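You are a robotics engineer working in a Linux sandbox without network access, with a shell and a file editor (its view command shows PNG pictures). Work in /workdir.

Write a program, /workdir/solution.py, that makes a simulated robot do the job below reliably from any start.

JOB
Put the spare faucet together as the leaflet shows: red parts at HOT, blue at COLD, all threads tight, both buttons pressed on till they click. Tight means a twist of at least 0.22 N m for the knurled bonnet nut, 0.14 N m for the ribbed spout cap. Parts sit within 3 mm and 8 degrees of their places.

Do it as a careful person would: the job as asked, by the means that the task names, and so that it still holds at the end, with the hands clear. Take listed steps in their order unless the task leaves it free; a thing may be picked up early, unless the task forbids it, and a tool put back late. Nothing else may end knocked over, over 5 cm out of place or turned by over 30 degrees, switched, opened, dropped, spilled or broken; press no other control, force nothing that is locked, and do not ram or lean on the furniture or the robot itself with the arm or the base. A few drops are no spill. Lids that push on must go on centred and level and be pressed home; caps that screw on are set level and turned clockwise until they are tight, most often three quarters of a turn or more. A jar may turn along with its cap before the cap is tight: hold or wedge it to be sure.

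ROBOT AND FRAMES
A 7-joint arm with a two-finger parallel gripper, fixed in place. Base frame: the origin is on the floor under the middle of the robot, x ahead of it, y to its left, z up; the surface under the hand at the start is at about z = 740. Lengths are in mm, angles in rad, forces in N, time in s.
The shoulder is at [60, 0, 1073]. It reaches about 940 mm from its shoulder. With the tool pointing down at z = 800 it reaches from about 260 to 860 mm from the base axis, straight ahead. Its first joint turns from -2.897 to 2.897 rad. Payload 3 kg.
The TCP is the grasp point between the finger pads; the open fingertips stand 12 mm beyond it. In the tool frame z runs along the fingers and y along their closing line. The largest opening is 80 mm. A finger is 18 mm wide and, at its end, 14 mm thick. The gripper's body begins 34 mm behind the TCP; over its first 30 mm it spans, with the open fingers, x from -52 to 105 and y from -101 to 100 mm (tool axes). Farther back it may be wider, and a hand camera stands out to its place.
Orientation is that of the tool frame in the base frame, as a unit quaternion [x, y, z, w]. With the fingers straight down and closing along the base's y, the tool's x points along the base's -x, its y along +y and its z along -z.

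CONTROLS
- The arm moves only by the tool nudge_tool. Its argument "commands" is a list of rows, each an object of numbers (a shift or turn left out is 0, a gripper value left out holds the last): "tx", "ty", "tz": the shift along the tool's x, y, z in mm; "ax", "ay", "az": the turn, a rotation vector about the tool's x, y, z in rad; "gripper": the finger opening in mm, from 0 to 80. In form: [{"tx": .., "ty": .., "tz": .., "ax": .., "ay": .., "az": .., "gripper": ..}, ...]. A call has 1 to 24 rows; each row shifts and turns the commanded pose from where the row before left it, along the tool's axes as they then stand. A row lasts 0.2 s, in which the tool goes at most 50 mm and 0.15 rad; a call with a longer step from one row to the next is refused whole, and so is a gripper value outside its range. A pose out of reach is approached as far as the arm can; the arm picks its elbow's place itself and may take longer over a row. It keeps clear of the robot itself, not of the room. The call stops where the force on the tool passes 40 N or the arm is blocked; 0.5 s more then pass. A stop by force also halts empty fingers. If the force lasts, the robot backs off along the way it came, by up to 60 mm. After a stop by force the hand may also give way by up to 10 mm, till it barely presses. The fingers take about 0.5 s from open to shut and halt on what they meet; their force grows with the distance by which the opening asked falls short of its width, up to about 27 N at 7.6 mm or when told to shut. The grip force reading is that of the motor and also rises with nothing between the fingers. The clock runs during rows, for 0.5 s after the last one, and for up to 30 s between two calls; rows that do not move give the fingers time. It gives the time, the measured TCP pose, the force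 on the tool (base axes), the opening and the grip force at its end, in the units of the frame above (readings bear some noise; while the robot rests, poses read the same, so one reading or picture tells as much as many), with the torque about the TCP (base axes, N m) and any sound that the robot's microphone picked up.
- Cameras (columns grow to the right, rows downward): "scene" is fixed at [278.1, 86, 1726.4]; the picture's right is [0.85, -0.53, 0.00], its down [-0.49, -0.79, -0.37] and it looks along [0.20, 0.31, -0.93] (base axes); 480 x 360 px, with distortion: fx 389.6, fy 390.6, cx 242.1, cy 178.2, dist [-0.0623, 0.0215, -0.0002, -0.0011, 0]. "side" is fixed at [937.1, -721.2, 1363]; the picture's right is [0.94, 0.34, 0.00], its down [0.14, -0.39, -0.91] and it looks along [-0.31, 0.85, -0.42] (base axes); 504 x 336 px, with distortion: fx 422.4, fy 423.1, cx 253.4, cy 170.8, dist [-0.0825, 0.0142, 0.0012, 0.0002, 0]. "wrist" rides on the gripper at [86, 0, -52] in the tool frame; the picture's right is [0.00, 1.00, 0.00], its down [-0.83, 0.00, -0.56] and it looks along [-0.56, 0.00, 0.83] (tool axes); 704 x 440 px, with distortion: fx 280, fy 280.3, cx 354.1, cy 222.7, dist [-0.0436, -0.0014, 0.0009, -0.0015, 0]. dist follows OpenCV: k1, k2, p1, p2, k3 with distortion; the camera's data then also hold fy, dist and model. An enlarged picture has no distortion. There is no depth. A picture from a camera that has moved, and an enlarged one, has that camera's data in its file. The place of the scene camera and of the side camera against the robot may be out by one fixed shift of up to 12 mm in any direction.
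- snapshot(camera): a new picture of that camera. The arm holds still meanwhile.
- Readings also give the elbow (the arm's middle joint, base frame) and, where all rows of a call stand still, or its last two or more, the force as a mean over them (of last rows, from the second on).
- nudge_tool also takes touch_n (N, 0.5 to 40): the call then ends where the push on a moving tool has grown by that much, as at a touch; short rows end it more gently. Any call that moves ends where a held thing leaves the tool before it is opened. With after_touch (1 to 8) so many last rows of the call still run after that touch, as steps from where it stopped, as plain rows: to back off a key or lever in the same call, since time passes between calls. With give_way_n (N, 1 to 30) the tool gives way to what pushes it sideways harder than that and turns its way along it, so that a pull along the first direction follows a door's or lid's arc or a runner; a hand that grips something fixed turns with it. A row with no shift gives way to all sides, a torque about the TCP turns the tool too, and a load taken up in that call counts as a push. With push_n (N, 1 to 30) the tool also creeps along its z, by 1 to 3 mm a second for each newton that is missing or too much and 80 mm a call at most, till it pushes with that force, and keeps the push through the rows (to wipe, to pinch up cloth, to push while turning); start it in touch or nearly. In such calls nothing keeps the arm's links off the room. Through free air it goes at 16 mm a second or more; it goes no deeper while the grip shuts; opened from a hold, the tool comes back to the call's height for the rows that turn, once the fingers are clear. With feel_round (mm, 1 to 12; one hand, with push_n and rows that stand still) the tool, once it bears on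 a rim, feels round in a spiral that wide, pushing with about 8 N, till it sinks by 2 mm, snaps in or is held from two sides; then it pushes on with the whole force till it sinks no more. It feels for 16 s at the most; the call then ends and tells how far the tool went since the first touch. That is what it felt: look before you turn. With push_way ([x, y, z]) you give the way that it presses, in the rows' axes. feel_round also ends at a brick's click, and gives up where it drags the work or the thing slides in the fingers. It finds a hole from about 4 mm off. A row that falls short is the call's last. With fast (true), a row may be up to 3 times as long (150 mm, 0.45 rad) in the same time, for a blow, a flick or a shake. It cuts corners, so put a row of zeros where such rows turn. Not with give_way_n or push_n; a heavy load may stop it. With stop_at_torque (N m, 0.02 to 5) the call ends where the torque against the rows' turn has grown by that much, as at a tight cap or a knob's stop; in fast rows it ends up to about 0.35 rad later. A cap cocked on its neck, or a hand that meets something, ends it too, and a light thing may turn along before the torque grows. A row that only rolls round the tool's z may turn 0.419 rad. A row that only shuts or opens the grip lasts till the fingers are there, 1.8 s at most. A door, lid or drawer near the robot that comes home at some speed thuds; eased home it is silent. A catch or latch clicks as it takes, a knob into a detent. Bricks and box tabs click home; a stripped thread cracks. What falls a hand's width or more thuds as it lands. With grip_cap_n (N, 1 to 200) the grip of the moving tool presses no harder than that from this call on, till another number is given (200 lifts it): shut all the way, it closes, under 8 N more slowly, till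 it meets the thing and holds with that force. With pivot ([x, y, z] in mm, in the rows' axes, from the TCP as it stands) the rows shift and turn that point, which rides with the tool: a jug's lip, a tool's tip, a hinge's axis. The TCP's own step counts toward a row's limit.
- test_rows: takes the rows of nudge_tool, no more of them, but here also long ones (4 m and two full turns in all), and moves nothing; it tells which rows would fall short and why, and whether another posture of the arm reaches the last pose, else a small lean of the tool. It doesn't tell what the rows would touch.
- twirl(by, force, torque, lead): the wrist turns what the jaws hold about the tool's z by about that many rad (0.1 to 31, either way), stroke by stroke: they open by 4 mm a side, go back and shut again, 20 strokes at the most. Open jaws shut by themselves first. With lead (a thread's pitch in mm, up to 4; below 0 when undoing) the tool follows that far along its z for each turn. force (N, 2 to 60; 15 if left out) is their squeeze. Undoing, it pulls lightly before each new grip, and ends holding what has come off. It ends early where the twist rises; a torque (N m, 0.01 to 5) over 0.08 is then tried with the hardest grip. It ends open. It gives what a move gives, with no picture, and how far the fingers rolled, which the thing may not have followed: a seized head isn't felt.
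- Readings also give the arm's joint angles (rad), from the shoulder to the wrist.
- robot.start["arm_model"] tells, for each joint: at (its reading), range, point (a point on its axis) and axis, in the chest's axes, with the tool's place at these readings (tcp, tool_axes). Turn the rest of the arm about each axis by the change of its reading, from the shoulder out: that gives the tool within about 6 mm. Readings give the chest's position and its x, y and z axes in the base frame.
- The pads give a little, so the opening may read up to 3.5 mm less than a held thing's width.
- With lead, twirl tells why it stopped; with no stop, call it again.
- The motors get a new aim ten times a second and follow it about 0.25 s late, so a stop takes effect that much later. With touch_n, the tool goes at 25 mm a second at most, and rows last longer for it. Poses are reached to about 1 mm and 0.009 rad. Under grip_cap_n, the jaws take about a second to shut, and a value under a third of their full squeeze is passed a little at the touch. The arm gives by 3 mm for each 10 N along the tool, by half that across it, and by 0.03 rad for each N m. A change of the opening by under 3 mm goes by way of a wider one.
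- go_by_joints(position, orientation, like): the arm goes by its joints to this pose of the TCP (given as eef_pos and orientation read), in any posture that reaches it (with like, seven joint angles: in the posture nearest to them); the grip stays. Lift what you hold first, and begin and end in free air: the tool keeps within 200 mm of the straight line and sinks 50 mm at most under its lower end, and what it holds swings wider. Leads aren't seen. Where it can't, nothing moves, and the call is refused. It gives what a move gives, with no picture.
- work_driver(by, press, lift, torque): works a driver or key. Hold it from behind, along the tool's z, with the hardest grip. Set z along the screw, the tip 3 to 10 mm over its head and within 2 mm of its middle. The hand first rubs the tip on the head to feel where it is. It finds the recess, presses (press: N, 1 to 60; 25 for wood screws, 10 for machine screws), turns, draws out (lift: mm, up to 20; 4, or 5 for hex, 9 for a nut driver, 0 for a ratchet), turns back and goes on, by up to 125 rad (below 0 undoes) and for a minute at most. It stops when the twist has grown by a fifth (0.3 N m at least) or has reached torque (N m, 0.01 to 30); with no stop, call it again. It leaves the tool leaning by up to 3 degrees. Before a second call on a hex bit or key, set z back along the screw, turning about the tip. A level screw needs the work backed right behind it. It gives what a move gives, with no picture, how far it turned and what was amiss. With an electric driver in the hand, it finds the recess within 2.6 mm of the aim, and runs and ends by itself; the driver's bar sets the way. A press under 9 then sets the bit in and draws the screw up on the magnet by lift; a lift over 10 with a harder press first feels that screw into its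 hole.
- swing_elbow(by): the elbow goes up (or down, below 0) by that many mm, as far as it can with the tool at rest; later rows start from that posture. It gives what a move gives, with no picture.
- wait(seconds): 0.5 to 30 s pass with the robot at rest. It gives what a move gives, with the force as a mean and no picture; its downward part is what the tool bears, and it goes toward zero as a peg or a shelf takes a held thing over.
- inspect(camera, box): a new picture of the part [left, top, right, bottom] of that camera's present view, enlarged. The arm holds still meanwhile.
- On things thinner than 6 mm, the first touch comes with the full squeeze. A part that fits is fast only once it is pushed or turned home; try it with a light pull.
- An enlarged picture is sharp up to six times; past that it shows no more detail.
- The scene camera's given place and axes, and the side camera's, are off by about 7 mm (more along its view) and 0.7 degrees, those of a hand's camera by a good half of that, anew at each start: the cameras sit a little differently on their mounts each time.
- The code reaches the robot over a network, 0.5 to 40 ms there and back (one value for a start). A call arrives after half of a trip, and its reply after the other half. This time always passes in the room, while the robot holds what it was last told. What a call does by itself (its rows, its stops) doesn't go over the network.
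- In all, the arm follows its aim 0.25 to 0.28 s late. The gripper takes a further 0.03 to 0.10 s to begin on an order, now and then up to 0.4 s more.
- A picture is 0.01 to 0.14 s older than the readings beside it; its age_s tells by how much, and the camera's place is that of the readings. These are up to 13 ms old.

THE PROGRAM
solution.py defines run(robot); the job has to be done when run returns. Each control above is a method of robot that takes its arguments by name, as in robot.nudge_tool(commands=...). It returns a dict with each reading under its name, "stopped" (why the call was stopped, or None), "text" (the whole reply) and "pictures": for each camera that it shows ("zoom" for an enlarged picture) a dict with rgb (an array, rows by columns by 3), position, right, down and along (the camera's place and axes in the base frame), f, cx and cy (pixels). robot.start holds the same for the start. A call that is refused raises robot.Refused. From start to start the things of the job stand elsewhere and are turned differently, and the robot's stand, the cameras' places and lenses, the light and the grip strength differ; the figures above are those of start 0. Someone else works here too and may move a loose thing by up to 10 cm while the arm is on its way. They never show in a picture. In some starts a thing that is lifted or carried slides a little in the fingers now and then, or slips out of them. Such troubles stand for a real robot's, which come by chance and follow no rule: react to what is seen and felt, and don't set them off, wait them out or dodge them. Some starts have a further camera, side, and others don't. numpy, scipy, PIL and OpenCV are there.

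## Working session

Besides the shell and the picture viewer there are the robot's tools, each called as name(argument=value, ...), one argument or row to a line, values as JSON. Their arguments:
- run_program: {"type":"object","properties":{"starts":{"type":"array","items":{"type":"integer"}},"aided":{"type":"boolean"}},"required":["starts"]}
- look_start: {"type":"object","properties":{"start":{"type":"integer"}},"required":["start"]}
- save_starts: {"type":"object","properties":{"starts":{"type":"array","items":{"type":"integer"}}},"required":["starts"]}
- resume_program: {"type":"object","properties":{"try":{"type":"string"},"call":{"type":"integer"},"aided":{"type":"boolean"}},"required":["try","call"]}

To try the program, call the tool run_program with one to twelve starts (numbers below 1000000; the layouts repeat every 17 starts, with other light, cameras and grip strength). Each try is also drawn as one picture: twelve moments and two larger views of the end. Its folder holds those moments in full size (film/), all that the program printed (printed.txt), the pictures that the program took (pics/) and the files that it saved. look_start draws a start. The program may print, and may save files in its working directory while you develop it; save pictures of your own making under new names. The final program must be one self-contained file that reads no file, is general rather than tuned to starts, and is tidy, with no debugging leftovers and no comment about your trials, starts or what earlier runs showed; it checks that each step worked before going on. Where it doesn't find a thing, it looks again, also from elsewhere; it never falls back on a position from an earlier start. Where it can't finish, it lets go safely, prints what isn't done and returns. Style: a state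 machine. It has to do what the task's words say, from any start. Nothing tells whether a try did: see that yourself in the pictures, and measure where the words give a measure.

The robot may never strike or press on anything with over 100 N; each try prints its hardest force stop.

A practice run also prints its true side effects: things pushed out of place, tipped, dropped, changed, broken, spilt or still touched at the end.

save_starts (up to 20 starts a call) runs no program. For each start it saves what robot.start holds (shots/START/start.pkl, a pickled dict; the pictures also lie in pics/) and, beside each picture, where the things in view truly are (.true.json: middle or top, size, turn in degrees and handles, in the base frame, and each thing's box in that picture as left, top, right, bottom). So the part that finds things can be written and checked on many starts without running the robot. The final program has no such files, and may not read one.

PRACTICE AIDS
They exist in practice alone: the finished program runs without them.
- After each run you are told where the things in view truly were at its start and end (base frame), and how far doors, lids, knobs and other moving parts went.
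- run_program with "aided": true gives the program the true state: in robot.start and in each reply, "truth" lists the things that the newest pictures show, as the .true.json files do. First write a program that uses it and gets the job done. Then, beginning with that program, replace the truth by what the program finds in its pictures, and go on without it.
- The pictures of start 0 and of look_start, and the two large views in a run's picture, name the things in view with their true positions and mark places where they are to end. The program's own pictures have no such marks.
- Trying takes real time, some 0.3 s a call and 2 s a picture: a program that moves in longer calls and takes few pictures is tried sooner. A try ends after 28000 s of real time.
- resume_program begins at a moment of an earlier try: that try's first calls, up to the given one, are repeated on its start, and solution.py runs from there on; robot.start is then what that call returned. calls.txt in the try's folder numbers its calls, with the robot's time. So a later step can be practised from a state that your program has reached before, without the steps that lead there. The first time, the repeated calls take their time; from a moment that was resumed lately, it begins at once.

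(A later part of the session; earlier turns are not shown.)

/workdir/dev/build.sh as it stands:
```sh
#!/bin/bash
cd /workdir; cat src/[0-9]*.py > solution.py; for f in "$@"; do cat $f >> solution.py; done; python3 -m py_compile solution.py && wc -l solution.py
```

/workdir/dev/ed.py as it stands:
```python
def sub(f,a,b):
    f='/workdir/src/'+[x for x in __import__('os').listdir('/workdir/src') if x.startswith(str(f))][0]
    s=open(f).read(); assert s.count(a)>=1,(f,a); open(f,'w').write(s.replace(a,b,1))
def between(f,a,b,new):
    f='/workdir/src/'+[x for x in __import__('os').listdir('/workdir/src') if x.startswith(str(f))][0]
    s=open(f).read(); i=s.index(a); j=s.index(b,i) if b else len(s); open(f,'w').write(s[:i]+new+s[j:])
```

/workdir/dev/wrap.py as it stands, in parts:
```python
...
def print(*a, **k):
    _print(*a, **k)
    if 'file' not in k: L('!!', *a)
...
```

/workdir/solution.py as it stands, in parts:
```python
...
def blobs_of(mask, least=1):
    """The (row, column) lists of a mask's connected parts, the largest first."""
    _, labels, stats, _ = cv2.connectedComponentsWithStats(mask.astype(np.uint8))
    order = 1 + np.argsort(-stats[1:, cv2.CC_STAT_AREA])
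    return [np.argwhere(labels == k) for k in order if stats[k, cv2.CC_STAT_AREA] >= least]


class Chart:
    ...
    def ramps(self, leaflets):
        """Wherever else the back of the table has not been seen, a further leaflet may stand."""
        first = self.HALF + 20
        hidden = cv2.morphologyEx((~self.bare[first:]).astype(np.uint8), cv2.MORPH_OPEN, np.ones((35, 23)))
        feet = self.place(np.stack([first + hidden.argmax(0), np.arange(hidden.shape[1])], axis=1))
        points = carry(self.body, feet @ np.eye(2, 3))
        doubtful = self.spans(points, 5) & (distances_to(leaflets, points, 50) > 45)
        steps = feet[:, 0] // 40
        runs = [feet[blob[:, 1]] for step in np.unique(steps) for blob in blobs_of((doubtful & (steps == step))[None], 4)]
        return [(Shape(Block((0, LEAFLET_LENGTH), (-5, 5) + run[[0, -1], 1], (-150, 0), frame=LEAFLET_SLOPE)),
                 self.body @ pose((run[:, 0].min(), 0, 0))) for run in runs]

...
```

```bash
cd /workdir && head -300 src/70_job.py
```

```text
# ------------------------------------------------------------------- the job

class State(Enum):
    FIND_FAUCET = auto()
    SURVEY = auto()
    CALIBRATE = auto()
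    CHOOSE = auto()
    SEARCH = auto()
    LOCATE = auto()
    PLAN = auto()
    DRAG = auto()
    APPROACH = auto()
    GRASP = auto()
    PARK = auto()
    CARRY = auto()
    INSERT = auto()
    CHECK = auto()
    TAMP = auto()
    RETAKE = auto()
    SCREW = auto()
    PRESS = auto()
    NEXT_STEP = auto()
    AIM_SPOUT = auto()
    RECOVER = auto()
    WITHDRAW = auto()
    DONE = auto()


HOT, MIDDLE, COLD = 1, 0, -1
POSTS = {HOT: "HOT", MIDDLE: "middle", COLD: "COLD"}
LEAFLET = [(RUBBER_SEAT, HOT), (RUBBER_SEAT, COLD), (CARTRIDGES[RED], HOT), (CARTRIDGES[BLUE], COLD),
           (BONNET_NUT, HOT), (BONNET_NUT, COLD), (CHROME_BELL, HOT), (CHROME_BELL, COLD),
           (ACRYLIC_KNOB, HOT), (ACRYLIC_KNOB, COLD), (BUTTONS[RED], HOT), (BUTTONS[BLUE], COLD),
           (BRASS_DIVERTER, MIDDLE), (NYLON_RING, MIDDLE), (SWING_SPOUT, MIDDLE), (SPOUT_CAP, MIDDLE)]
TIGHT = {BONNET_NUT: 0.22, SPOUT_CAP: 0.14}
THREAD_LEAD = 1.4
PATIENCE = {State.RECOVER: 10, State.INSERT: 8, State.DRAG: 6, State.AIM_SPOUT: 5}
ENDURANCE = 40


class Job:
    """The state machine: each state is the method of the same name, and returns the next state."""

    def __init__(self, robot):
        self.robot, self.bench = robot, Bench(robot)
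        self.arm = self.bench.arm
        self.steps = list(LEAFLET)
        self.hot_side, self.stems, self.overview, self.places = 1, {}, [], []
        self.part = self.grip = self.goal = self.lost_at = self.doubted = None
        self.holding = self.parks = False
        self.resume = State.FIND_FAUCET
        self.tries, self.faults = Counter(), []

    def run(self):
        state = self.resume
        while state is not State.DONE:
            self.tries[state] += 1
            try:
                state = getattr(self, state.name.lower())()
            except Exception as trouble:  # also a refused call, or pictures that make no sense
                print(f"{state.name}: {trouble}")
                state = State.DONE if state is State.WITHDRAW else State.RECOVER
            if self.tries[state] >= PATIENCE.get(state, ENDURANCE):
                state = State.WITHDRAW
        undone = self.faults + [f"{kind.name} on the {POSTS[post]} post" for kind, post in self.steps]
        print("Not done: " + "; ".join(undone) if undone else "The faucet is put together.")

    @property
    def kind(self):
        return self.steps[0][0]

    @property
    def wanted(self):
        return Counter(kind for kind, _ in self.steps)

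    def post(self, which):
        return self.bench.body @ pose((0, which * self.hot_side * VALVE_SPAN, 0))

    @property
    def seat(self):
        """The pose, on the table under this step's post, of the part as it has to be turned."""
        kind, which = self.steps[0]
        return self.post(which) @ spin(self.stems[which] if kind is ACRYLIC_KNOB else np.pi)

    @property
    def load(self):
        return carry(self.grip.held, self.part.kind.shape.hull)

    # ---- getting to know the table

    def find_faucet(self):
        bench, arm, sightings = self.bench, self.arm, []
        bench.go(raised(arm.aim, max(0, TABLE + 330 - arm.aim[2, 3])))
        for name in ("scene", "wrist"):
            picture = self.robot.snapshot(camera=name)["pictures"][name]
            camera = arm.camera if name == "wrist" else Camera()
            camera.balance(picture["rgb"])
            sightings.append(spot_body(View(picture, camera)))
        sightings = sorted((sighting for sighting in sightings if sighting[1] > 0.03), key=lambda s: -s[1])
        if not sightings:
            bench.go(tool_pose(SHOULDER + 420 * level(bearing(arm.aim[:3, 3]) / 2), attitude(arm.aim)[1]))
            raise Trouble("the faucet is not in sight")
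        bench.body = sightings[(self.tries[State.FIND_FAUCET] - 1) % len(sightings)][0]
        bench.view_from_above(carry(bench.body, (-70, 0, 0)), 400, squarely=4)
        view = arm.snapshot()
        arm.camera.balance(view.rgb)
        body, self.hot_side = body_by_dots(arm.look(carry(bench.body, 30 * UP), 150), bench.body)
        if body is None:
            raise Trouble("the faucet's red and blue dots are not where it seemed to be")
        bench.body = body
        self.overview = [view]
        bench.draw_chart(self.overview)
        return State.SURVEY

    def survey(self):
        self.resume = State.SURVEY
        self.overview += self.bench.survey()
        self.bench.draw_chart(self.overview)
        return State.CALIBRATE

    def calibrate(self):
        bench, views = self.bench, []
        self.resume = State.CALIBRATE if self.tries[State.CALIBRATE] % 2 else State.FIND_FAUCET
        tops = [carry(self.post(which), VALVE_TOP * UP) for which in (HOT, COLD)]
        for turn, slant in ((2.6, 0.05), (1.2, 0.45), (0, 0.85), (-1.1, 0.45)):
            if bench.view_about(carry(bench.body, (-20, 0, 45)), 200, bench.ahead + turn, slant):
                views += [self.arm.look(top - 20 * UP - 18 * bench.body[:3, 0], 48) for top in tops]
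        for top in tops:
            views += bench.look_round(top, 150, 30, 0.55)
        if len(views) < 6:
            raise Trouble("there is no room to look at the faucet")
        bench.body = calibrate(views, bench.body, self.hot_side)
        if likeness(views, BODY, bench.body) < 0.5:
            raise Trouble("the close pictures of the faucet do not agree")
        bench.draw_chart(self.overview)
        bench.room.clutter = bench.chart.tiles()
        bench.take_stock(self.overview[1:], self.wanted)
        self.overview.clear()
        return State.CHOOSE

    # ---- getting hold of a part

    def choose(self):
        self.resume = State.CHOOSE
        self.bench.unwind()
        parts = [part for part in self.bench.loose if part.kind is self.kind]
        if not parts or self.lost_at is not None:
            return State.SEARCH
        self.part = max(parts, key=lambda part: self.bench.trust(part) - 0.1 * part.tilt)
        return State.LOCATE

    def search(self):
        """Looks where a part went missing; else over more and more of the table, and then into its nooks."""
        bench = self.bench
        if self.lost_at is not None:
            place, self.lost_at = self.lost_at, None
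            self.rummage(place, self.part.kind, 150, 0.2)
            return State.CHOOSE
        while self.places:
            self.rummage(self.places.pop(0), self.kind, 90, 0.4)
            if any(part.kind is self.kind and bench.convinces(part) for part in bench.loose):
                return State.CHOOSE
        spouts = [part for part in bench.loose if part.kind is SWING_SPOUT]
        if bench.surveys == 1 and spouts and not self.tries[State.PLAN]:
            self.part, self.places = spouts[0], [spouts[0].middle, spouts[0].frame[:3, 3]]
            return State.LOCATE
        if bench.surveys == 3:
            print(f"SEARCH: no {self.kind.name} is to be found")
            return State.WITHDRAW
        bench.surveys += 1
        views = bench.survey(320 + 80 * bench.surveys, 240 - 20 * bench.surveys)
        bench.draw_chart(views, bench.chart)
        bench.take_stock(views, self.wanted, self.kind)
        self.places = bench.hiding_places()
        return State.CHOOSE

    def rummage(self, place, kind, radius, slant):
        """Takes stock afresh round a place, with an eye for one kind of part."""
        views = self.bench.look_round(np.array([*place[:2], self.bench.floor]), 150 + radius, radius, slant)
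        self.bench.take_stock(views, self.wanted, kind)

    def lose_part(self):
        self.bench.loose.remove(self.part)
        self.lost_at = self.part.middle
        return State.SEARCH

    def locate(self):
        """Makes sure of a part, and of how it lies, from close by."""
        bench, part = self.bench, self.part
        size, others = part.kind.shape.size, bench.things(part)
        views = bench.look_round(part.middle, 150 + size, size + 14, 0.42)
        if distance_to(bench.chart.walls()[:1] + bench.ramps, part.middle[None], 150) < 150:
            bench.draw_chart([self.arm.snapshot()], bench.chart)
        seen = find_again(views, part, bench.floor, others)
        if not bench.convinces(seen):
            bench.mirages.append(Part(part.kind, part.frame, seen.score))
            return self.lose_part()
        part.frame, part.score = seen.frame, seen.score
        if part.kind in CARTRIDGES.values():
            part.frame = quarter_turn(views, STEM, part.frame, others)
        return State.PLAN

    def plan(self):
        """Takes the part to fit it; or else to set it down handier; or else moves what is in its way."""
        part = self.part
        neighbours = sorted((other for other in self.bench.loose if other is not part), key=part.gap_to)
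        if not neighbours or part.gap_to(neighbours[0]) > 1.5 or neighbours[0].middle[2] < part.middle[2] + 5:
            planner = Planner(self.bench, part)
            self.grip = planner.to_fit(self.seat) if part.kind is self.kind else None
            self.parks = self.grip is None
            self.grip = self.grip or planner.to_park()
            if self.grip:
                return State.APPROACH
        if not neighbours or part.gap_to(neighbours[0]) > 45:
            return State.DRAG
        self.part = neighbours[0]
        return State.LOCATE

    def drag(self):
        """Draws a part that the fingers cannot get round toward the open, under one fingertip."""
        bench, arm, part = self.bench, self.arm, self.part
        choice = Planner(bench, part).to_drag()
        if choice is None:
            raise Trouble(f"there is no way to get at the {part.kind.name}")
        tool, shift = choice
        bench.travel(backed(tool, HOVER), gap=DRAG_OPENING)
        bench.go(backed(tool, 25), raised(tool, 5), step=15)
        arm.move(raised(tool, -8), step=1.5, touch_n=2.5)
        arm.move(pose(shift) @ arm.aim, step=4, push_n=3, push_way=(-tool[2, :3]).tolist())
        bench.go(raised(arm.aim, 8), backed(raised(arm.aim, 8), HOVER), step=15)
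        part.frame = pose(shift) @ part.frame
        return self.lose_part()

    def approach(self):
        """Brings the open fingers over the part, and sees that nobody has moved it meanwhile."""
        bench, part = self.bench, self.part
        tool = self.grip.tool_at(part.frame)
        bench.travel(backed(tool, HOVER), gap=self.grip.opening)
        near = carry(self.grip.held, part.kind.shape.hull)
        bench.go(backed(tool, FINGERTIP + 8 - near[abs(near[:, 0]) < 25, 2].min()), step=20, settle=1)
        proven = self.doubted is not None and np.linalg.norm(self.doubted - part.middle) < 1.5
        if proven or not has_moved(self.look_at(part.kind, part.frame), part, bench.things(part)):
            self.doubted = None
            return State.GRASP
        self.doubted = part.middle
        bench.go(backed(tool, HOVER))
        return self.lose_part()

    def close_on(self, tool):
        """Goes gently along the fingers to a pose, and shuts them on the part."""
        arm, name = self.arm, self.part.kind.name
        arm.trim(backed(tool, (tool[:3, 3] - arm.tool[:3, 3]) @ tool[:3, 2]), within=1.0)
        if not arm.move(tool, step=4, touch_n=5):
            arm.trim(tool)
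        if np.linalg.norm(arm.tool[:3, 3] - tool[:3, 3]) > 2.5:
            raise Trouble(f"the fingers met something beside the {name}")
        arm.grip(0)
        if abs(arm.gap + 1 - self.grip.width) > 3.5:
            raise Trouble(f"the fingers did not close on the {name}")
        self.holding = True

    def grasp(self):
        bench, part, grip = self.bench, self.part, self.grip
        tool = raised(grip.tool_at(part.frame), TABLE - bench.floor)
        bench.bad_grasps.append(tool)
        self.close_on(tool)
        bench.bad_grasps.pop()
        bench.loose.remove(part)
        view = self.look_at(part.kind, part.frame)
        held = inverse(view.tool) @ part.frame
        held = pose((0, -carry(held, carry(inverse(grip.held), np.zeros(3)))[1], 0)) @ held
        grip.held = inverse(view.tool) @ fit([view], part.kind.shape, view.tool @ held, JUST_TAKEN, 2.0,
                                             bench.things(), axes=backed(view.tool, -PAD_MIDDLE))
        bench.go(backed(tool, 10), backed(tool, HOVER), step=20)
        self.check_hold()
        return State.PARK if self.parks else State.CARRY

    def check_hold(self):
        if not self.arm.squeezes:
            raise Trouble(f"the {self.part.kind.name} has slipped out of the fingers")

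    def look_at(self, kind, frame):
        """A close picture of a part; of the spout, of its hub and the tube next to it."""
        if kind is SWING_SPOUT:
            return self.arm.look(carry(frame, (10, 0, 18)), 42)
        return self.arm.look(carry(frame, kind.shape.middle), kind.shape.size + 8)

    def look_in_hand(self):
        """Sees how far the part has slid in the fingers; None if it cannot be made out there."""
        kind, grip = self.part.kind, self.grip
        self.check_hold()
        view = self.look_at(kind, self.arm.tool @ grip.held)
        before = view.tool @ grip.held
        now = find_in_hand(view, kind, before, self.bench.things())
        if now is None:
            return None
        self.part.frame, grip.held = now, inverse(view.tool) @ now
        return np.linalg.norm(carry(now, kind.shape.hull) - carry(before, kind.shape.hull), axis=1).max()
```

```bash
cd /workdir && tail -n +301 src/70_job.py
```

```text
    def let_go(self, distance):
        self.arm.release()
        self.holding = False
        self.bench.go(backed(self.arm.aim, 8), backed(self.arm.aim, distance), step=20, settle=1)

    def set_down(self):
        """Sets the held part down in the open, as upright as the hand can; returns its pose there."""
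        bench, planner = self.bench, Planner(self.bench, self.part)
        for rank in range(len(RIGHTING_SHARES)):
            goal = planner.parking(self.grip, rank)[0]
            tool = None if goal is None else raised(self.grip.tool_at(goal), TABLE - bench.floor)
            if tool is not None and bench.route(backed(tool, HOVER), self.load):
                break
        else:
            raise Trouble(f"there is no free place for the {self.part.kind.name}")
        bench.travel(backed(tool, HOVER), self.load)
        bench.go(raised(tool, 15), step=15)
        self.arm.move(tool, step=2, touch_n=3)
        self.let_go(HOVER)
        return goal

    def park(self):
        bench, part = self.bench, self.part
        self.look_in_hand()
        part.frame = goal = self.set_down()
        bench.parkings += 1
        if part.tilt < 0.6:
            upright = swing(goal[:3, :3] @ part.kind.up, UP) @ pose(turn=goal[:3, :3])
            part.frame = laid(part.kind.shape, upright, np.array([*part.middle[:2], bench.floor]))
        bench.loose.append(part)
        self.rummage(part.middle, part.kind, 60 + part.kind.shape.size, 0.25)
        return State.CHOOSE

    # ---- putting it on

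    def carry(self):
        self.goal = Planner(self.bench, self.part).seating(self.grip, self.seat)[0]
        if self.goal is None or lean_of(self.grip.tool_at(self.goal)) > 0.45:
            return State.PARK
        self.bench.travel(self.tool_over(self.kind.meets + 30), self.load)
        self.bench.go(self.tool_over(self.kind.meets + 12), step=10)
        slid = self.look_in_hand()
        if slid is None:
            return State.INSERT if self.bench.parkings % 2 else State.PARK
        return State.CARRY if slid > 4 else State.INSERT

    def tool_over(self, height):
        """The tool pose that has the held part on its post's axis at this height."""
        return self.grip.tool_at(raised(self.goal, height))

    @property
    def depth(self):
        """The height of the held part's underside over the table."""
        return (self.arm.tool @ self.grip.held)[2, 3] - self.bench.floor

    def insert(self):
        """Lowers the part onto its post; where it bears on a rim, feels round for the way in."""
        arm, kind, held = self.arm, self.kind, self.grip.held
        arm.clicked = False
        self.bench.go(self.tool_over(kind.meets + 4), step=5)
        arm.trim(self.tool_over(kind.meets + 4), within=0.5)
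        arm.move(self.tool_over(max(kind.lands, kind.entered - 8) - 2), step=2.5, touch_n=6)
        down = (-held[:3, 2]).tolist()
        if self.depth > kind.entered and arm.squeezes:
            arm.nudge([{}] * 3, push_n=8, feel_round=3, push_way=down)
        if self.depth > kind.entered and arm.squeezes and kind is ACRYLIC_KNOB:
            turns = np.outer(np.repeat([0.06, -0.06, 0.06, -0.06, 0.06], [2, 4, 6, 8, 4]), held[:3, 2])
            arm.nudge([dict(zip(("ax", "ay", "az"), turn)) for turn in turns.tolist()],
                      push_n=6, push_way=down, pivot=held[:3, 3].tolist())
        enough = VALVE_TOP - 1 if kind is RUBBER_SEAT else kind.entered  # the fingertips cannot follow a seat in
        if self.depth > enough:
            arm.move(raised(arm.aim, kind.lands - 2 - self.depth), step=2.5, touch_n=6)
        if self.depth > enough and arm.squeezes:
            self.bench.go(raised(arm.aim, kind.meets + 30 - self.depth), step=10)
            print(f"INSERT: the {kind.name} did not go on")
            if kind is ACRYLIC_KNOB:
                self.stems[self.steps[0][1]] += np.pi / 6
            return State.CARRY if self.tries[State.INSERT] % 2 else State.PARK
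        self.resume = State.CHECK
        self.let_go(45)
        return State.CHECK

    def height_seen(self):
        """The height at which new pictures show this step's part on its post, or None if they don't."""
        bench, kind = self.bench, self.kind
        frame = raised(self.goal, kind.home)
        views = [] if kind is RUBBER_SEAT else [self.look_at(kind, frame)]
        self.part = find_on_post(views, kind, frame, bench.things())
        if self.part.score < SURE + 0.1:
            middle = carry(frame, kind.shape.middle * UP)
            views = bench.look_round(middle, 185, min(kind.shape.size + 15, 50), 0.1 if kind is RUBBER_SEAT else 0.45)
            self.part = find_on_post(views, kind, frame, bench.things())
        if self.part.score < SURE + 0.1:
            cocked = find_on_post(views, kind, frame, bench.things(), cocked=True)
            self.part = max(self.part, cocked, key=lambda part: part.score)
        rise = (carry(self.part.frame, kind.shape.hull) - carry(frame, kind.shape.hull))[:, 2].max()
        return kind.home + rise if self.part.score > SURE else None

    def check(self):
        """Sees whether the part is on its post and has gone down as far as it should."""
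        kind, height = self.kind, self.height_seen()
        down = height is not None and height < kind.lands + 2
        if kind is RUBBER_SEAT and not down and self.tries[State.TAMP] < self.tries[State.GRASP]:
            return State.TAMP
        if height is None:
            print(f"CHECK: the {kind.name} is not on its post")
            self.lost_at = self.seat[:3, 3]
            return State.SEARCH
        if not down and kind is not RUBBER_SEAT:
            print(f"CHECK: the {kind.name} sits too high")
            return State.RETAKE
        if kind in TIGHT:
            return State.SCREW
        return State.PRESS if kind in BUTTONS.values() else State.NEXT_STEP

    def tamp(self):
        """Pushes a seat that has caught in the mouth of its post on in; the cartridge will take it the rest of the way."""
        self.bear_on(VALVE_TOP + 9, forces=(6, 12))
        return State.CHECK

    def retake(self):
        """Takes a part that is stuck on its post, and draws it off."""
        bench, hold = self.bench, self.kind.holds[0]
        tool = self.tool_over(carry(self.part.frame, hold.at)[2] - hold.at[2] - bench.floor)
        bench.travel(backed(tool, HOVER), gap=self.grip.width + 14)
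        self.close_on(tool)
        bench.go(self.tool_over(self.kind.meets + 30), step=5)
        return State.CARRY

    def screw(self):
        """Turns the nut or cap down, stroke by stroke, then tightens it slowly against the torque reading."""
        bench, arm, kind = self.bench, self.arm, self.kind
        hold, foot = kind.holds[0], self.seat[:3, 3] * (1, 1, 0) + TABLE * UP

        def tool(twist, height):
            return tool_pose(foot + (height + hold.at[2] + PAD_MIDDLE) * UP, bearing(foot) + twist)

        def turn(angle, step, torque):
            row = {"az": step, "tz": step * THREAD_LEAD / (2 * np.pi)}
            stopped = arm.nudge([row] * int(angle / step), stop_at_torque=torque)
            arm.grip(hold.width + 9)
            if stopped and "torque" not in stopped:
                raise Trouble(f"the {kind.name} could not be turned ({stopped})")
            return bool(stopped)

        def take(height):
            back = attitude(tool(first, height))[1] - attitude(arm.aim)[1]
            count = int(np.ceil(abs(back) / 0.4))
            arm.nudge([{"az": float(-back / count)} for _ in range(count)])
            bench.go(tool(first, height), step=10)
            arm.trim(tool(first, height))
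            arm.grip(0)
            if abs(arm.gap + 1 - hold.width) > 3.5:
                raise Trouble(f"the {kind.name} is not on its post")

        twists = np.arange(*TWIST_RANGE, 0.15)[1:]
        clear = [in_reach(at) and bench.room.clearance([at], hold.width + 9, bench.things()) > 1
                 for at in (tool(twist, kind.home) for twist in twists)]
        last, first = twists[blobs_of(np.array([clear]))[0][[0, -1], 1]]
        bench.travel(tool(first, kind.lands + 45), gap=hold.width + 9)
        height = np.clip(self.part.frame[2, 3] - bench.floor, kind.home, kind.lands)
        for _ in range(int(40 / (first - last))):
            take(height)
            if turn(first - last, 0.3, 0.11) and height < kind.home + 2.2:
                break
            height = max(height - (first - twist_of(arm.tool)) * THREAD_LEAD / (2 * np.pi), kind.home)
        reached = 0.0
        for torque in (0.3, 0.3, 0.26, 0.235, TIGHT[kind] + 0.02):
            if reached <= torque:
                take(kind.home)
                reached = max(reached, torque * turn(0.73, 0.03, torque))
        bench.go(backed(arm.aim, 45), step=20, settle=1)
        return self.judge(reached >= TIGHT[kind], "is not tight")

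    def press(self):
        self.bear_on(self.kind.home + 14, forces=(25, 34))
        return self.judge(self.arm.clicked, "did not click")

    def bear_on(self, height, forces):
        """Presses with the shut fingertips on what is at this height on the post, harder each time till it clicks."""
        bench, arm = self.bench, self.arm
        top = self.seat[:3, 3] * (1, 1, 0) + (TABLE + height + FINGERTIP) * UP
        tools = [tool_pose(top, bearing(top) + twist) for twist in np.arange(*TWIST_RANGE, 0.25)]
        tool = best_of([(bench.turning(tool), tool) for tool in tools if in_reach(tool)],
                       lambda tool: bench.room.clearance([raised(tool, 8)], 0, bench.things()))
        bench.travel(raised(tool, 35), gap=0)
        for force in forces:
            bench.go(raised(tool, 7), step=10)
            arm.trim(raised(tool, 7))
            arm.move(raised(tool, -8 - force / 2), step=0.7 + force / 45, touch_n=force)
            if arm.clicked:
                break
        bench.go(raised(tool, 35), step=10)
        arm.grip(40)

    def judge(self, felt, fault):
        """Goes on if the part was felt to go home and is seen there; else tries again, and at last notes the fault."""
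        height = self.height_seen()
        if not felt or height is None or height > self.kind.home + 2.2:
            if self.tries[State.SCREW] + self.tries[State.PRESS] < 3:
                return State.CHECK
            self.faults.append(f"the {self.kind.name} on the {POSTS[self.steps[0][1]]} post {fault}")
        return State.NEXT_STEP

    def next_step(self):
        bench = self.bench
        if self.kind is BONNET_NUT:
            stem = raised(self.post(self.steps[0][1]), CARTRIDGES[RED].home)
            views = bench.look_round(carry(stem, STEM.middle), 135, 18, 0.5)
            self.stems[self.steps[0][1]] = heading(quarter_turn(views, STEM, stem, ())[:3, 0]) - bench.ahead
        bench.fitted.append(Part(self.kind, raised(self.goal, self.kind.home)))
        self.steps.pop(0)
        self.tries, self.places, self.goal, bench.surveys, bench.parkings = Counter(), [], None, 0, 0
        return State.CHOOSE if self.steps else State.AIM_SPOUT

    def aim_spout(self):
        """Swings the spout back to the labels' side if it has turned along with its cap."""
        bench, arm = self.bench, self.arm
        self.resume = State.AIM_SPOUT
        self.part = next(part for part in bench.fitted if part.kind is SWING_SPOUT)
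        home = raised(self.post(MIDDLE) @ spin(np.pi), SWING_SPOUT.home)
        bench.view_from_above(carry(home, (40, 0, 30)), 260)
        self.part.frame = find_swung(arm.snapshot(), home, bench.things(self.part))
        swung = turn_of(inverse(home) @ self.part.frame)[2]
        if abs(swung) < 0.02:
            return State.WITHDRAW
        planner = Planner(bench, self.part)
        self.grip = best_of([(cost + planner.awkwardness(grasp), grasp)
                             for cost, grasp in grasps_of(self.part, TUBE_HOLDS[-2])
                             if in_reach(grasp.tool_at(home))], planner.room_for_hand)
        if self.grip is None:
            raise Trouble("there is no way to take the spout")
        bench.travel(backed(self.grip.tool_at(self.part.frame), HOVER), gap=self.grip.opening)
        self.close_on(self.grip.tool_at(self.part.frame))
        self.holding = False
        bench.go(*(self.grip.tool_at(home @ spin(np.sign(swung) * angle))
                   for angle in spaced(0, abs(swung), 0.04)[::-1]), settle=1)
        arm.trim(self.grip.tool_at(home))
        self.let_go(HOVER)
        return State.AIM_SPOUT

    # ---- when something goes wrong, and at the end

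    def recover(self):
        """Frees the hand, sees whether it still holds its part, and takes the job up from there."""
        arm = self.arm
        arm.call("wait", seconds=0.5)
        if self.holding and not arm.squeezes:
            self.holding, self.lost_at, self.resume = False, arm.tool[:3, 3], State.CHOOSE
            if self.goal is not None and np.linalg.norm((arm.tool - self.goal)[:2, 3]) < 25:
                self.lost_at, self.resume = None, State.CHECK
        if not self.holding:
            arm.release()
        arm.move(backed(arm.aim, np.clip(TABLE + 170 - arm.tool[2, 3], 1, 100)), step=5, touch_n=15)
        if self.bench.chart:
            self.bench.unwind(self.load if self.holding else NO_POINTS)
        return State.PARK if self.holding else self.resume

    def withdraw(self):
        """Sets down what the hand may still hold, and takes the hand out of the way."""
        arm = self.arm
        if self.holding:
            with suppress(Trouble):
                self.set_down()
        if self.holding:
            arm.move(raised(arm.aim, TABLE - arm.aim[2, 3]), step=4, touch_n=3)
            self.let_go(HOVER)
        if self.bench.chart:
            self.bench.view_from_above(carry(self.bench.body, (-120, 0, 0)), 380)
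        return State.DONE


def run(robot):
    Job(robot).run()
```

```bash
cd /workdir && python3 - <<'E'
exec(open('dev/ed.py').read())
sub('50', """        runs = [feet[blob[:, 1]] for step in np.unique(steps) for blob in blobs_of((doubtful & (steps == step))[None], 4)]
""", """        runs = [feet[blob[:, 1]] for step in np.unique(steps)
                for blob in blobs_of((doubtful & (steps == step))[None], 4)]
""")
sub('70', '''"""Pushes a seat that has caught in the mouth of its post on in; the cartridge will take it the rest of the way."""''',
 '''"""Pushes in a seat that has caught in the mouth of its post; the cartridge takes it the rest of the way."""''')
E
dev/build.sh; awk 'length>120{print FILENAME": "FNR": "length}' solution.py
python3 - <<'E'
import ast,re,collections
src=open('/workdir/solution.py').read()
t=ast.parse(src)
names=set()
for n in ast.walk(t):
    if isinstance(n,(ast.FunctionDef,ast.ClassDef)): names.add(n.name)
    if isinstance(n,ast.Name) and isinstance(n.ctx,ast.Store): names.add(n.id)
    if isinstance(n,ast.Attribute) and isinstance(n.ctx,ast.Store): names.add(n.attr)
    if isinstance(n,ast.arg): names.add(n.arg)
    if isinstance(n,(ast.Import,ast.ImportFrom)):
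        for a in n.names: names.add(a.asname or a.name)
c=collections.Counter(re.findall(r'\w+',src))
print([n for n in sorted(names) if c[n]<2])
# unused locals/args
for f in ast.walk(t):
    if isinstance(f,ast.FunctionDef):
        st={n.id for n in ast.walk(f) if isinstance(n,ast.Name) and isinstance(n.ctx,ast.Store)}|{a.arg for a in f.args.args}
        ld={n.id for n in ast.walk(f) if isinstance(n,ast.Name) and isinstance(n.ctx,ast.Load)}
        u=st-ld-{'_','self'}
        if u: print(f.name,u)
E
python3 -m pyflakes solution.py 2>&1 | head; grep -n "#" solution.py | grep -v -- "----" ; grep -n "open(\|pickle\|truth\|imwrite\|os\.\|sys\." solution.py; rm -rf runs/*/pics; ls runs | tail -8; cat dev/wrap.py
```

```text
2412 solution.py
['aim_spout', 'approach', 'choose', 'drag', 'find_faucet', 'insert', 'locate', 'next_step', 'park', 'press', 'recover', 'retake', 'screw', 'tamp', 'withdraw']
edges {'eye'}
python3.13: No module named pyflakes
14:# Lengths are in mm, angles in rad; a pose is a 4 x 4 matrix.
248:# A part's origin is the middle of its underside. The faucet's origin is on the table
249:# under the middle post, with x away from the labels and y along the row of posts.
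1899:            except Exception as trouble:  # also a refused call, or pictures that make no sense
2208:        enough = VALVE_TOP - 1 if kind is RUBBER_SEAT else kind.entered  # the fingertips cannot follow a seat in
031_start14
031_start9
032_start104
032_start107
032_start110
032_start111
032_start115
032_start117


# ---- dev wrapper
import pickle as _pk, traceback as _tb, time as _time, sys as _sys
np.set_printoptions(precision=2, suppress=True, linewidth=200)
_LOG = open('log.txt', 'w')
_N = [0]
def L(*a): print(*a, file=_LOG, flush=True)
_view_of = Arm.view_of
def _vo(self, picture):
    v = _view_of(self, picture); _N[0] += 1; v.number = _N[0]
    p = {k: x for k, x in picture.items() if k != 'rgb'}
    p['png'] = cv2.imencode('.png', picture['rgb'])[1]
    f = _sys._getframe(2)
    _pk.dump(dict(picture=p, tool=self.tool, gap=self.gap, error=self.camera.error, cast=self.camera.cast, time=self.reply['time'], by=f.f_code.co_name), open(f'v{_N[0]:03d}.pkl', 'wb'))
    L(f'  pic {_N[0]} by {f.f_code.co_name}')
    return v
Arm.view_of = _vo
def _aim(self, a):
    f = self.aim
    for row in a.get('commands', []): f = f @ pose([row.get(k, 0) for k in ("tx", "ty", "tz")], [row.get(k, 0) for k in ("ax", "ay", "az")])
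    return f
_call = Arm.call
def _c(self, control, **a):
    s = _call(self, control, **a); r = self.reply; lean, yaw = attitude(self.tool)
    L(f"    t{r['time']:.0f} n{len(a.get('commands', []))} {({k: v for k, v in a.items() if k not in ('commands', 'push_way')}) or ''} p{r['eef_pos']} e{self.tool[:3, 3] - _aim(self, a)[:3, 3]} j3 {r['joint angles'][2]:.1f} w{np.round(r['joint angles'][4:],1)} yaw{yaw:.2f} lean{np.linalg.norm(lean):.2f} F{r['force']} Mz{r['moment'][2]} g{r['finger_gap']}/{r['grip_force']}", r.get('heard') or '', (s or '')[:70], *[v for k, v in r.items() if 'reach' in k and control != 'swing_elbow'])
    return s
Arm.call = _c
_run = run
def run(robot):
    t = _time.time()
    try: _run(robot)
    except Exception: L(_tb.format_exc()); print('CRASH', _tb.format_exc()[-200:])
    print(f'real {_time.time() - t:.0f}s cpu {_time.process_time():.0f}s pics {_N[0]} MB {__import__("resource").getrusage(0).ru_maxrss >> 10}')
def _f(fr): return f"{fr[:3,3]} yaw{np.degrees(heading(fr[:3,0])):.1f} tilt{np.degrees(angle_between(fr[:3,2],UP)):.1f}"
def _state(name):
    m = getattr(Job, name)
    def w(self):
        L(f"{name.upper()} {self.steps[0][0].name if self.steps else ''} call{_CALLS[0]}"); t = _time.process_time(); _JOB[:] = [self]
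        if name in ('choose', 'search', 'plan', 'aim_spout'): _save(self)
        s = m(self); p = self.part
        if name in ('calibrate', 'search', 'park'):
            L('  body', _f(self.bench.body), 'err', self.arm.camera.error[:3, 3], 'clutter', len(self.bench.room.clutter), 'leaflets', len(self.bench.leaflets), 'rest', len(self.bench.rest))
            for q in self.bench.loose: L('   stock', q.kind.name, _f(q.frame), f'{q.score:.2f}')
        if name in ('locate', 'check', 'screw', 'press'): L('  => part', p.kind.name, _f(p.frame), f'h{p.frame[2,3]-self.bench.floor:.1f} score {p.score:.2f}', _true(p))
        if name in ('plan', 'grasp', 'carry') and self.grip: L('  => held', self.grip.held[:3, 3], self.grip.held[:3, 2], self.grip.opening, 'parks' * self.parks)
        if name == 'next_step' and len(self.steps) in (10, 11): L('  => stems', {k: round(np.degrees(v + self.bench.ahead) % 90, 1) for k, v in self.stems.items()})
        if _time.process_time() - t > 3: L(f'  cpu {_time.process_time() - t:.0f}')
        return s
    setattr(Job, name, w)
_JOB = []; _CALLS = [0]
for _s in State:
    if _s is not State.DONE: _state(_s.name.lower())
_KINDS = {k.name: k for k, _ in LEAFLET}
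def _save(j):
    b = j.bench; P = lambda ps: [(p.kind.name, p.frame, p.score) for p in ps]; B = lambda ts: [([(q.bounds, q.frame) for q in s.pieces], f) for s, f in ts]
    _pk.dump(dict(**({"chart": [np.packbits(b.chart.bare), np.packbits(b.chart.pale)]} if b.chart.bare is not None else {}), body=b.body, low=b.chart.low, high=b.chart.high, leaflets=B(b.leaflets), furniture=B(b.room.furniture), clutter=B(b.room.clutter), rest=[f for _, f in b.rest], loose=P(b.loose), fitted=P(b.fitted), mistakes=P(b.mirages), left=len(j.steps), hot=j.hot_side, stems=j.stems, error=j.arm.camera.error, cast=j.arm.camera.cast, aim=j.arm.aim, lens={k: (np.zeros((440, 704, 0)) if k == 'rgb' else v) for k, v in j.arm.lens.items()}, lost=j.lost_at, part=b.loose.index(j.part) if j.part in b.loose else None, reply={k: j.arm.reply[k] for k in ('eef_pos', 'orientation', 'finger_gap', 'time')}), open(f's{_CALLS[0]:04d}.pkl', 'wb'))
def _restore(robot, d):
    robot.start.setdefault('pictures', {}); robot.start['pictures'] = {'wrist': d['lens']}
    j = Job(robot); b = j.bench; P = lambda ps: [Part(_KINDS[n], f, s) for n, f, s in ps]; B = lambda ts: [(Shape(*[Block(*q, frame=g) for q, g in s]), f) for s, f in ts]
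    b.body = d['body']; b.chart = Chart.__new__(Chart); b.chart.low, b.chart.high, b.chart.body = d['low'], d['high'], d['body']; b.chart.bare, b.chart.pale = [np.unpackbits(x, count=561*561).reshape(561, 561) > 0 for x in d["chart"]] if "chart" in d else (None, None)
    _s = Chart.CELL * np.arange(-Chart.HALF, Chart.HALF + 1); b.chart.grid = carry(b.body, lattice(_s, _s, [0])[:, :, 0])
    if "chart" not in d: b.draw_chart = lambda *a: None
    b.leaflets, b.room.furniture, b.room.clutter = B(d['leaflets']), B(d['furniture']), B(d['clutter']); b.rest = [(SPOUT_REST, f) for f in d['rest']]
    b.loose, b.fitted, b.mirages = P(d['loose']), P(d['fitted']), P(d['mistakes']); j.steps = LEAFLET[16 - d['left']:]; j.hot_side, j.stems = d['hot'], d['stems']
    j.arm.camera.error, j.arm.camera.cast, j.arm.aim, j.lost_at = d['error'], d['cast'], d['aim'], d['lost']; j.part = None if d['part'] is None else b.loose[d['part']]
    return j
_fa = find_again
def find_again(views, part, *a, **k):
    r = _fa(views, part, *a, **k); L('  again', part.kind.name, r.middle - part.middle, f'{r.score:.2f}'); _note(views, part.kind, r.frame); return r
def _note(views, kind, frame):
    for v in views: _NOTES[v.number] = (kind.name, frame)
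    _pk.dump(_NOTES, open('notes.pkl', 'wb'))
_NOTES = {}
_fh = find_in_hand
def find_in_hand(view, kind, frame, others):
    _note([view], kind, frame); r = _fh(view, kind, frame, others); T = inverse(view.tool)
    if r is None: return L("  inhand none")
    L('  inhand', (T @ r)[:3, 3] - (T @ frame)[:3, 3], turn_of(T @ r @ inverse(T @ frame)), f'{edge_share(view, kind.shape, frame, others) or 0:.2f} -> {edge_share(view, kind.shape, r, others) or 0:.2f}'); _note([view], kind, r); return r
_la = Job.look_at
def _l(self, kind, frame, *a):
    v = _la(self, kind, frame, *a); _note([v], kind, frame); return v
Job.look_at = _l
_TRUTH = []
def _true(p):
    if not _TRUTH: return ''
    ts = _TRUTH[0]; ts = ts['things'] if isinstance(ts, dict) else ts
    ts = [t for t in ts if t['name'].endswith(p.kind.name)]
    if not ts: return ''
    t = min(ts, key=lambda t: np.linalg.norm(p.middle - t['centre'])); return f"TRUE d{p.middle - t['centre']} {({k: v for k, v in t.items() if k not in ('name', 'centre', 'box', 'handles', 'boxes')})}"
class _R:
    def __init__(s, r): s._r = r; s.start = dict(r.start); s.Refused = r.Refused
    def __getattr__(s, n):
        f = getattr(s._r, n)
        def g(**k):
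            _CALLS[0] += 1; r = f(**k)
            if r.get('truth') and r.get('pictures'): _TRUTH[:] = [r['truth']]
            return r
        return g
_print = print
def print(*a, **k):
    _print(*a, **k)
    if 'file' not in k: L('!!', *a)
_run2 = run
def run(robot): _run2(_R(robot))
```

```bash
cd /workdir && cp solution.py dev/final_v1.py && md5sum solution.py
```

```text
39446f84772d542e9c8018ef752fe6b2  solution.py
```

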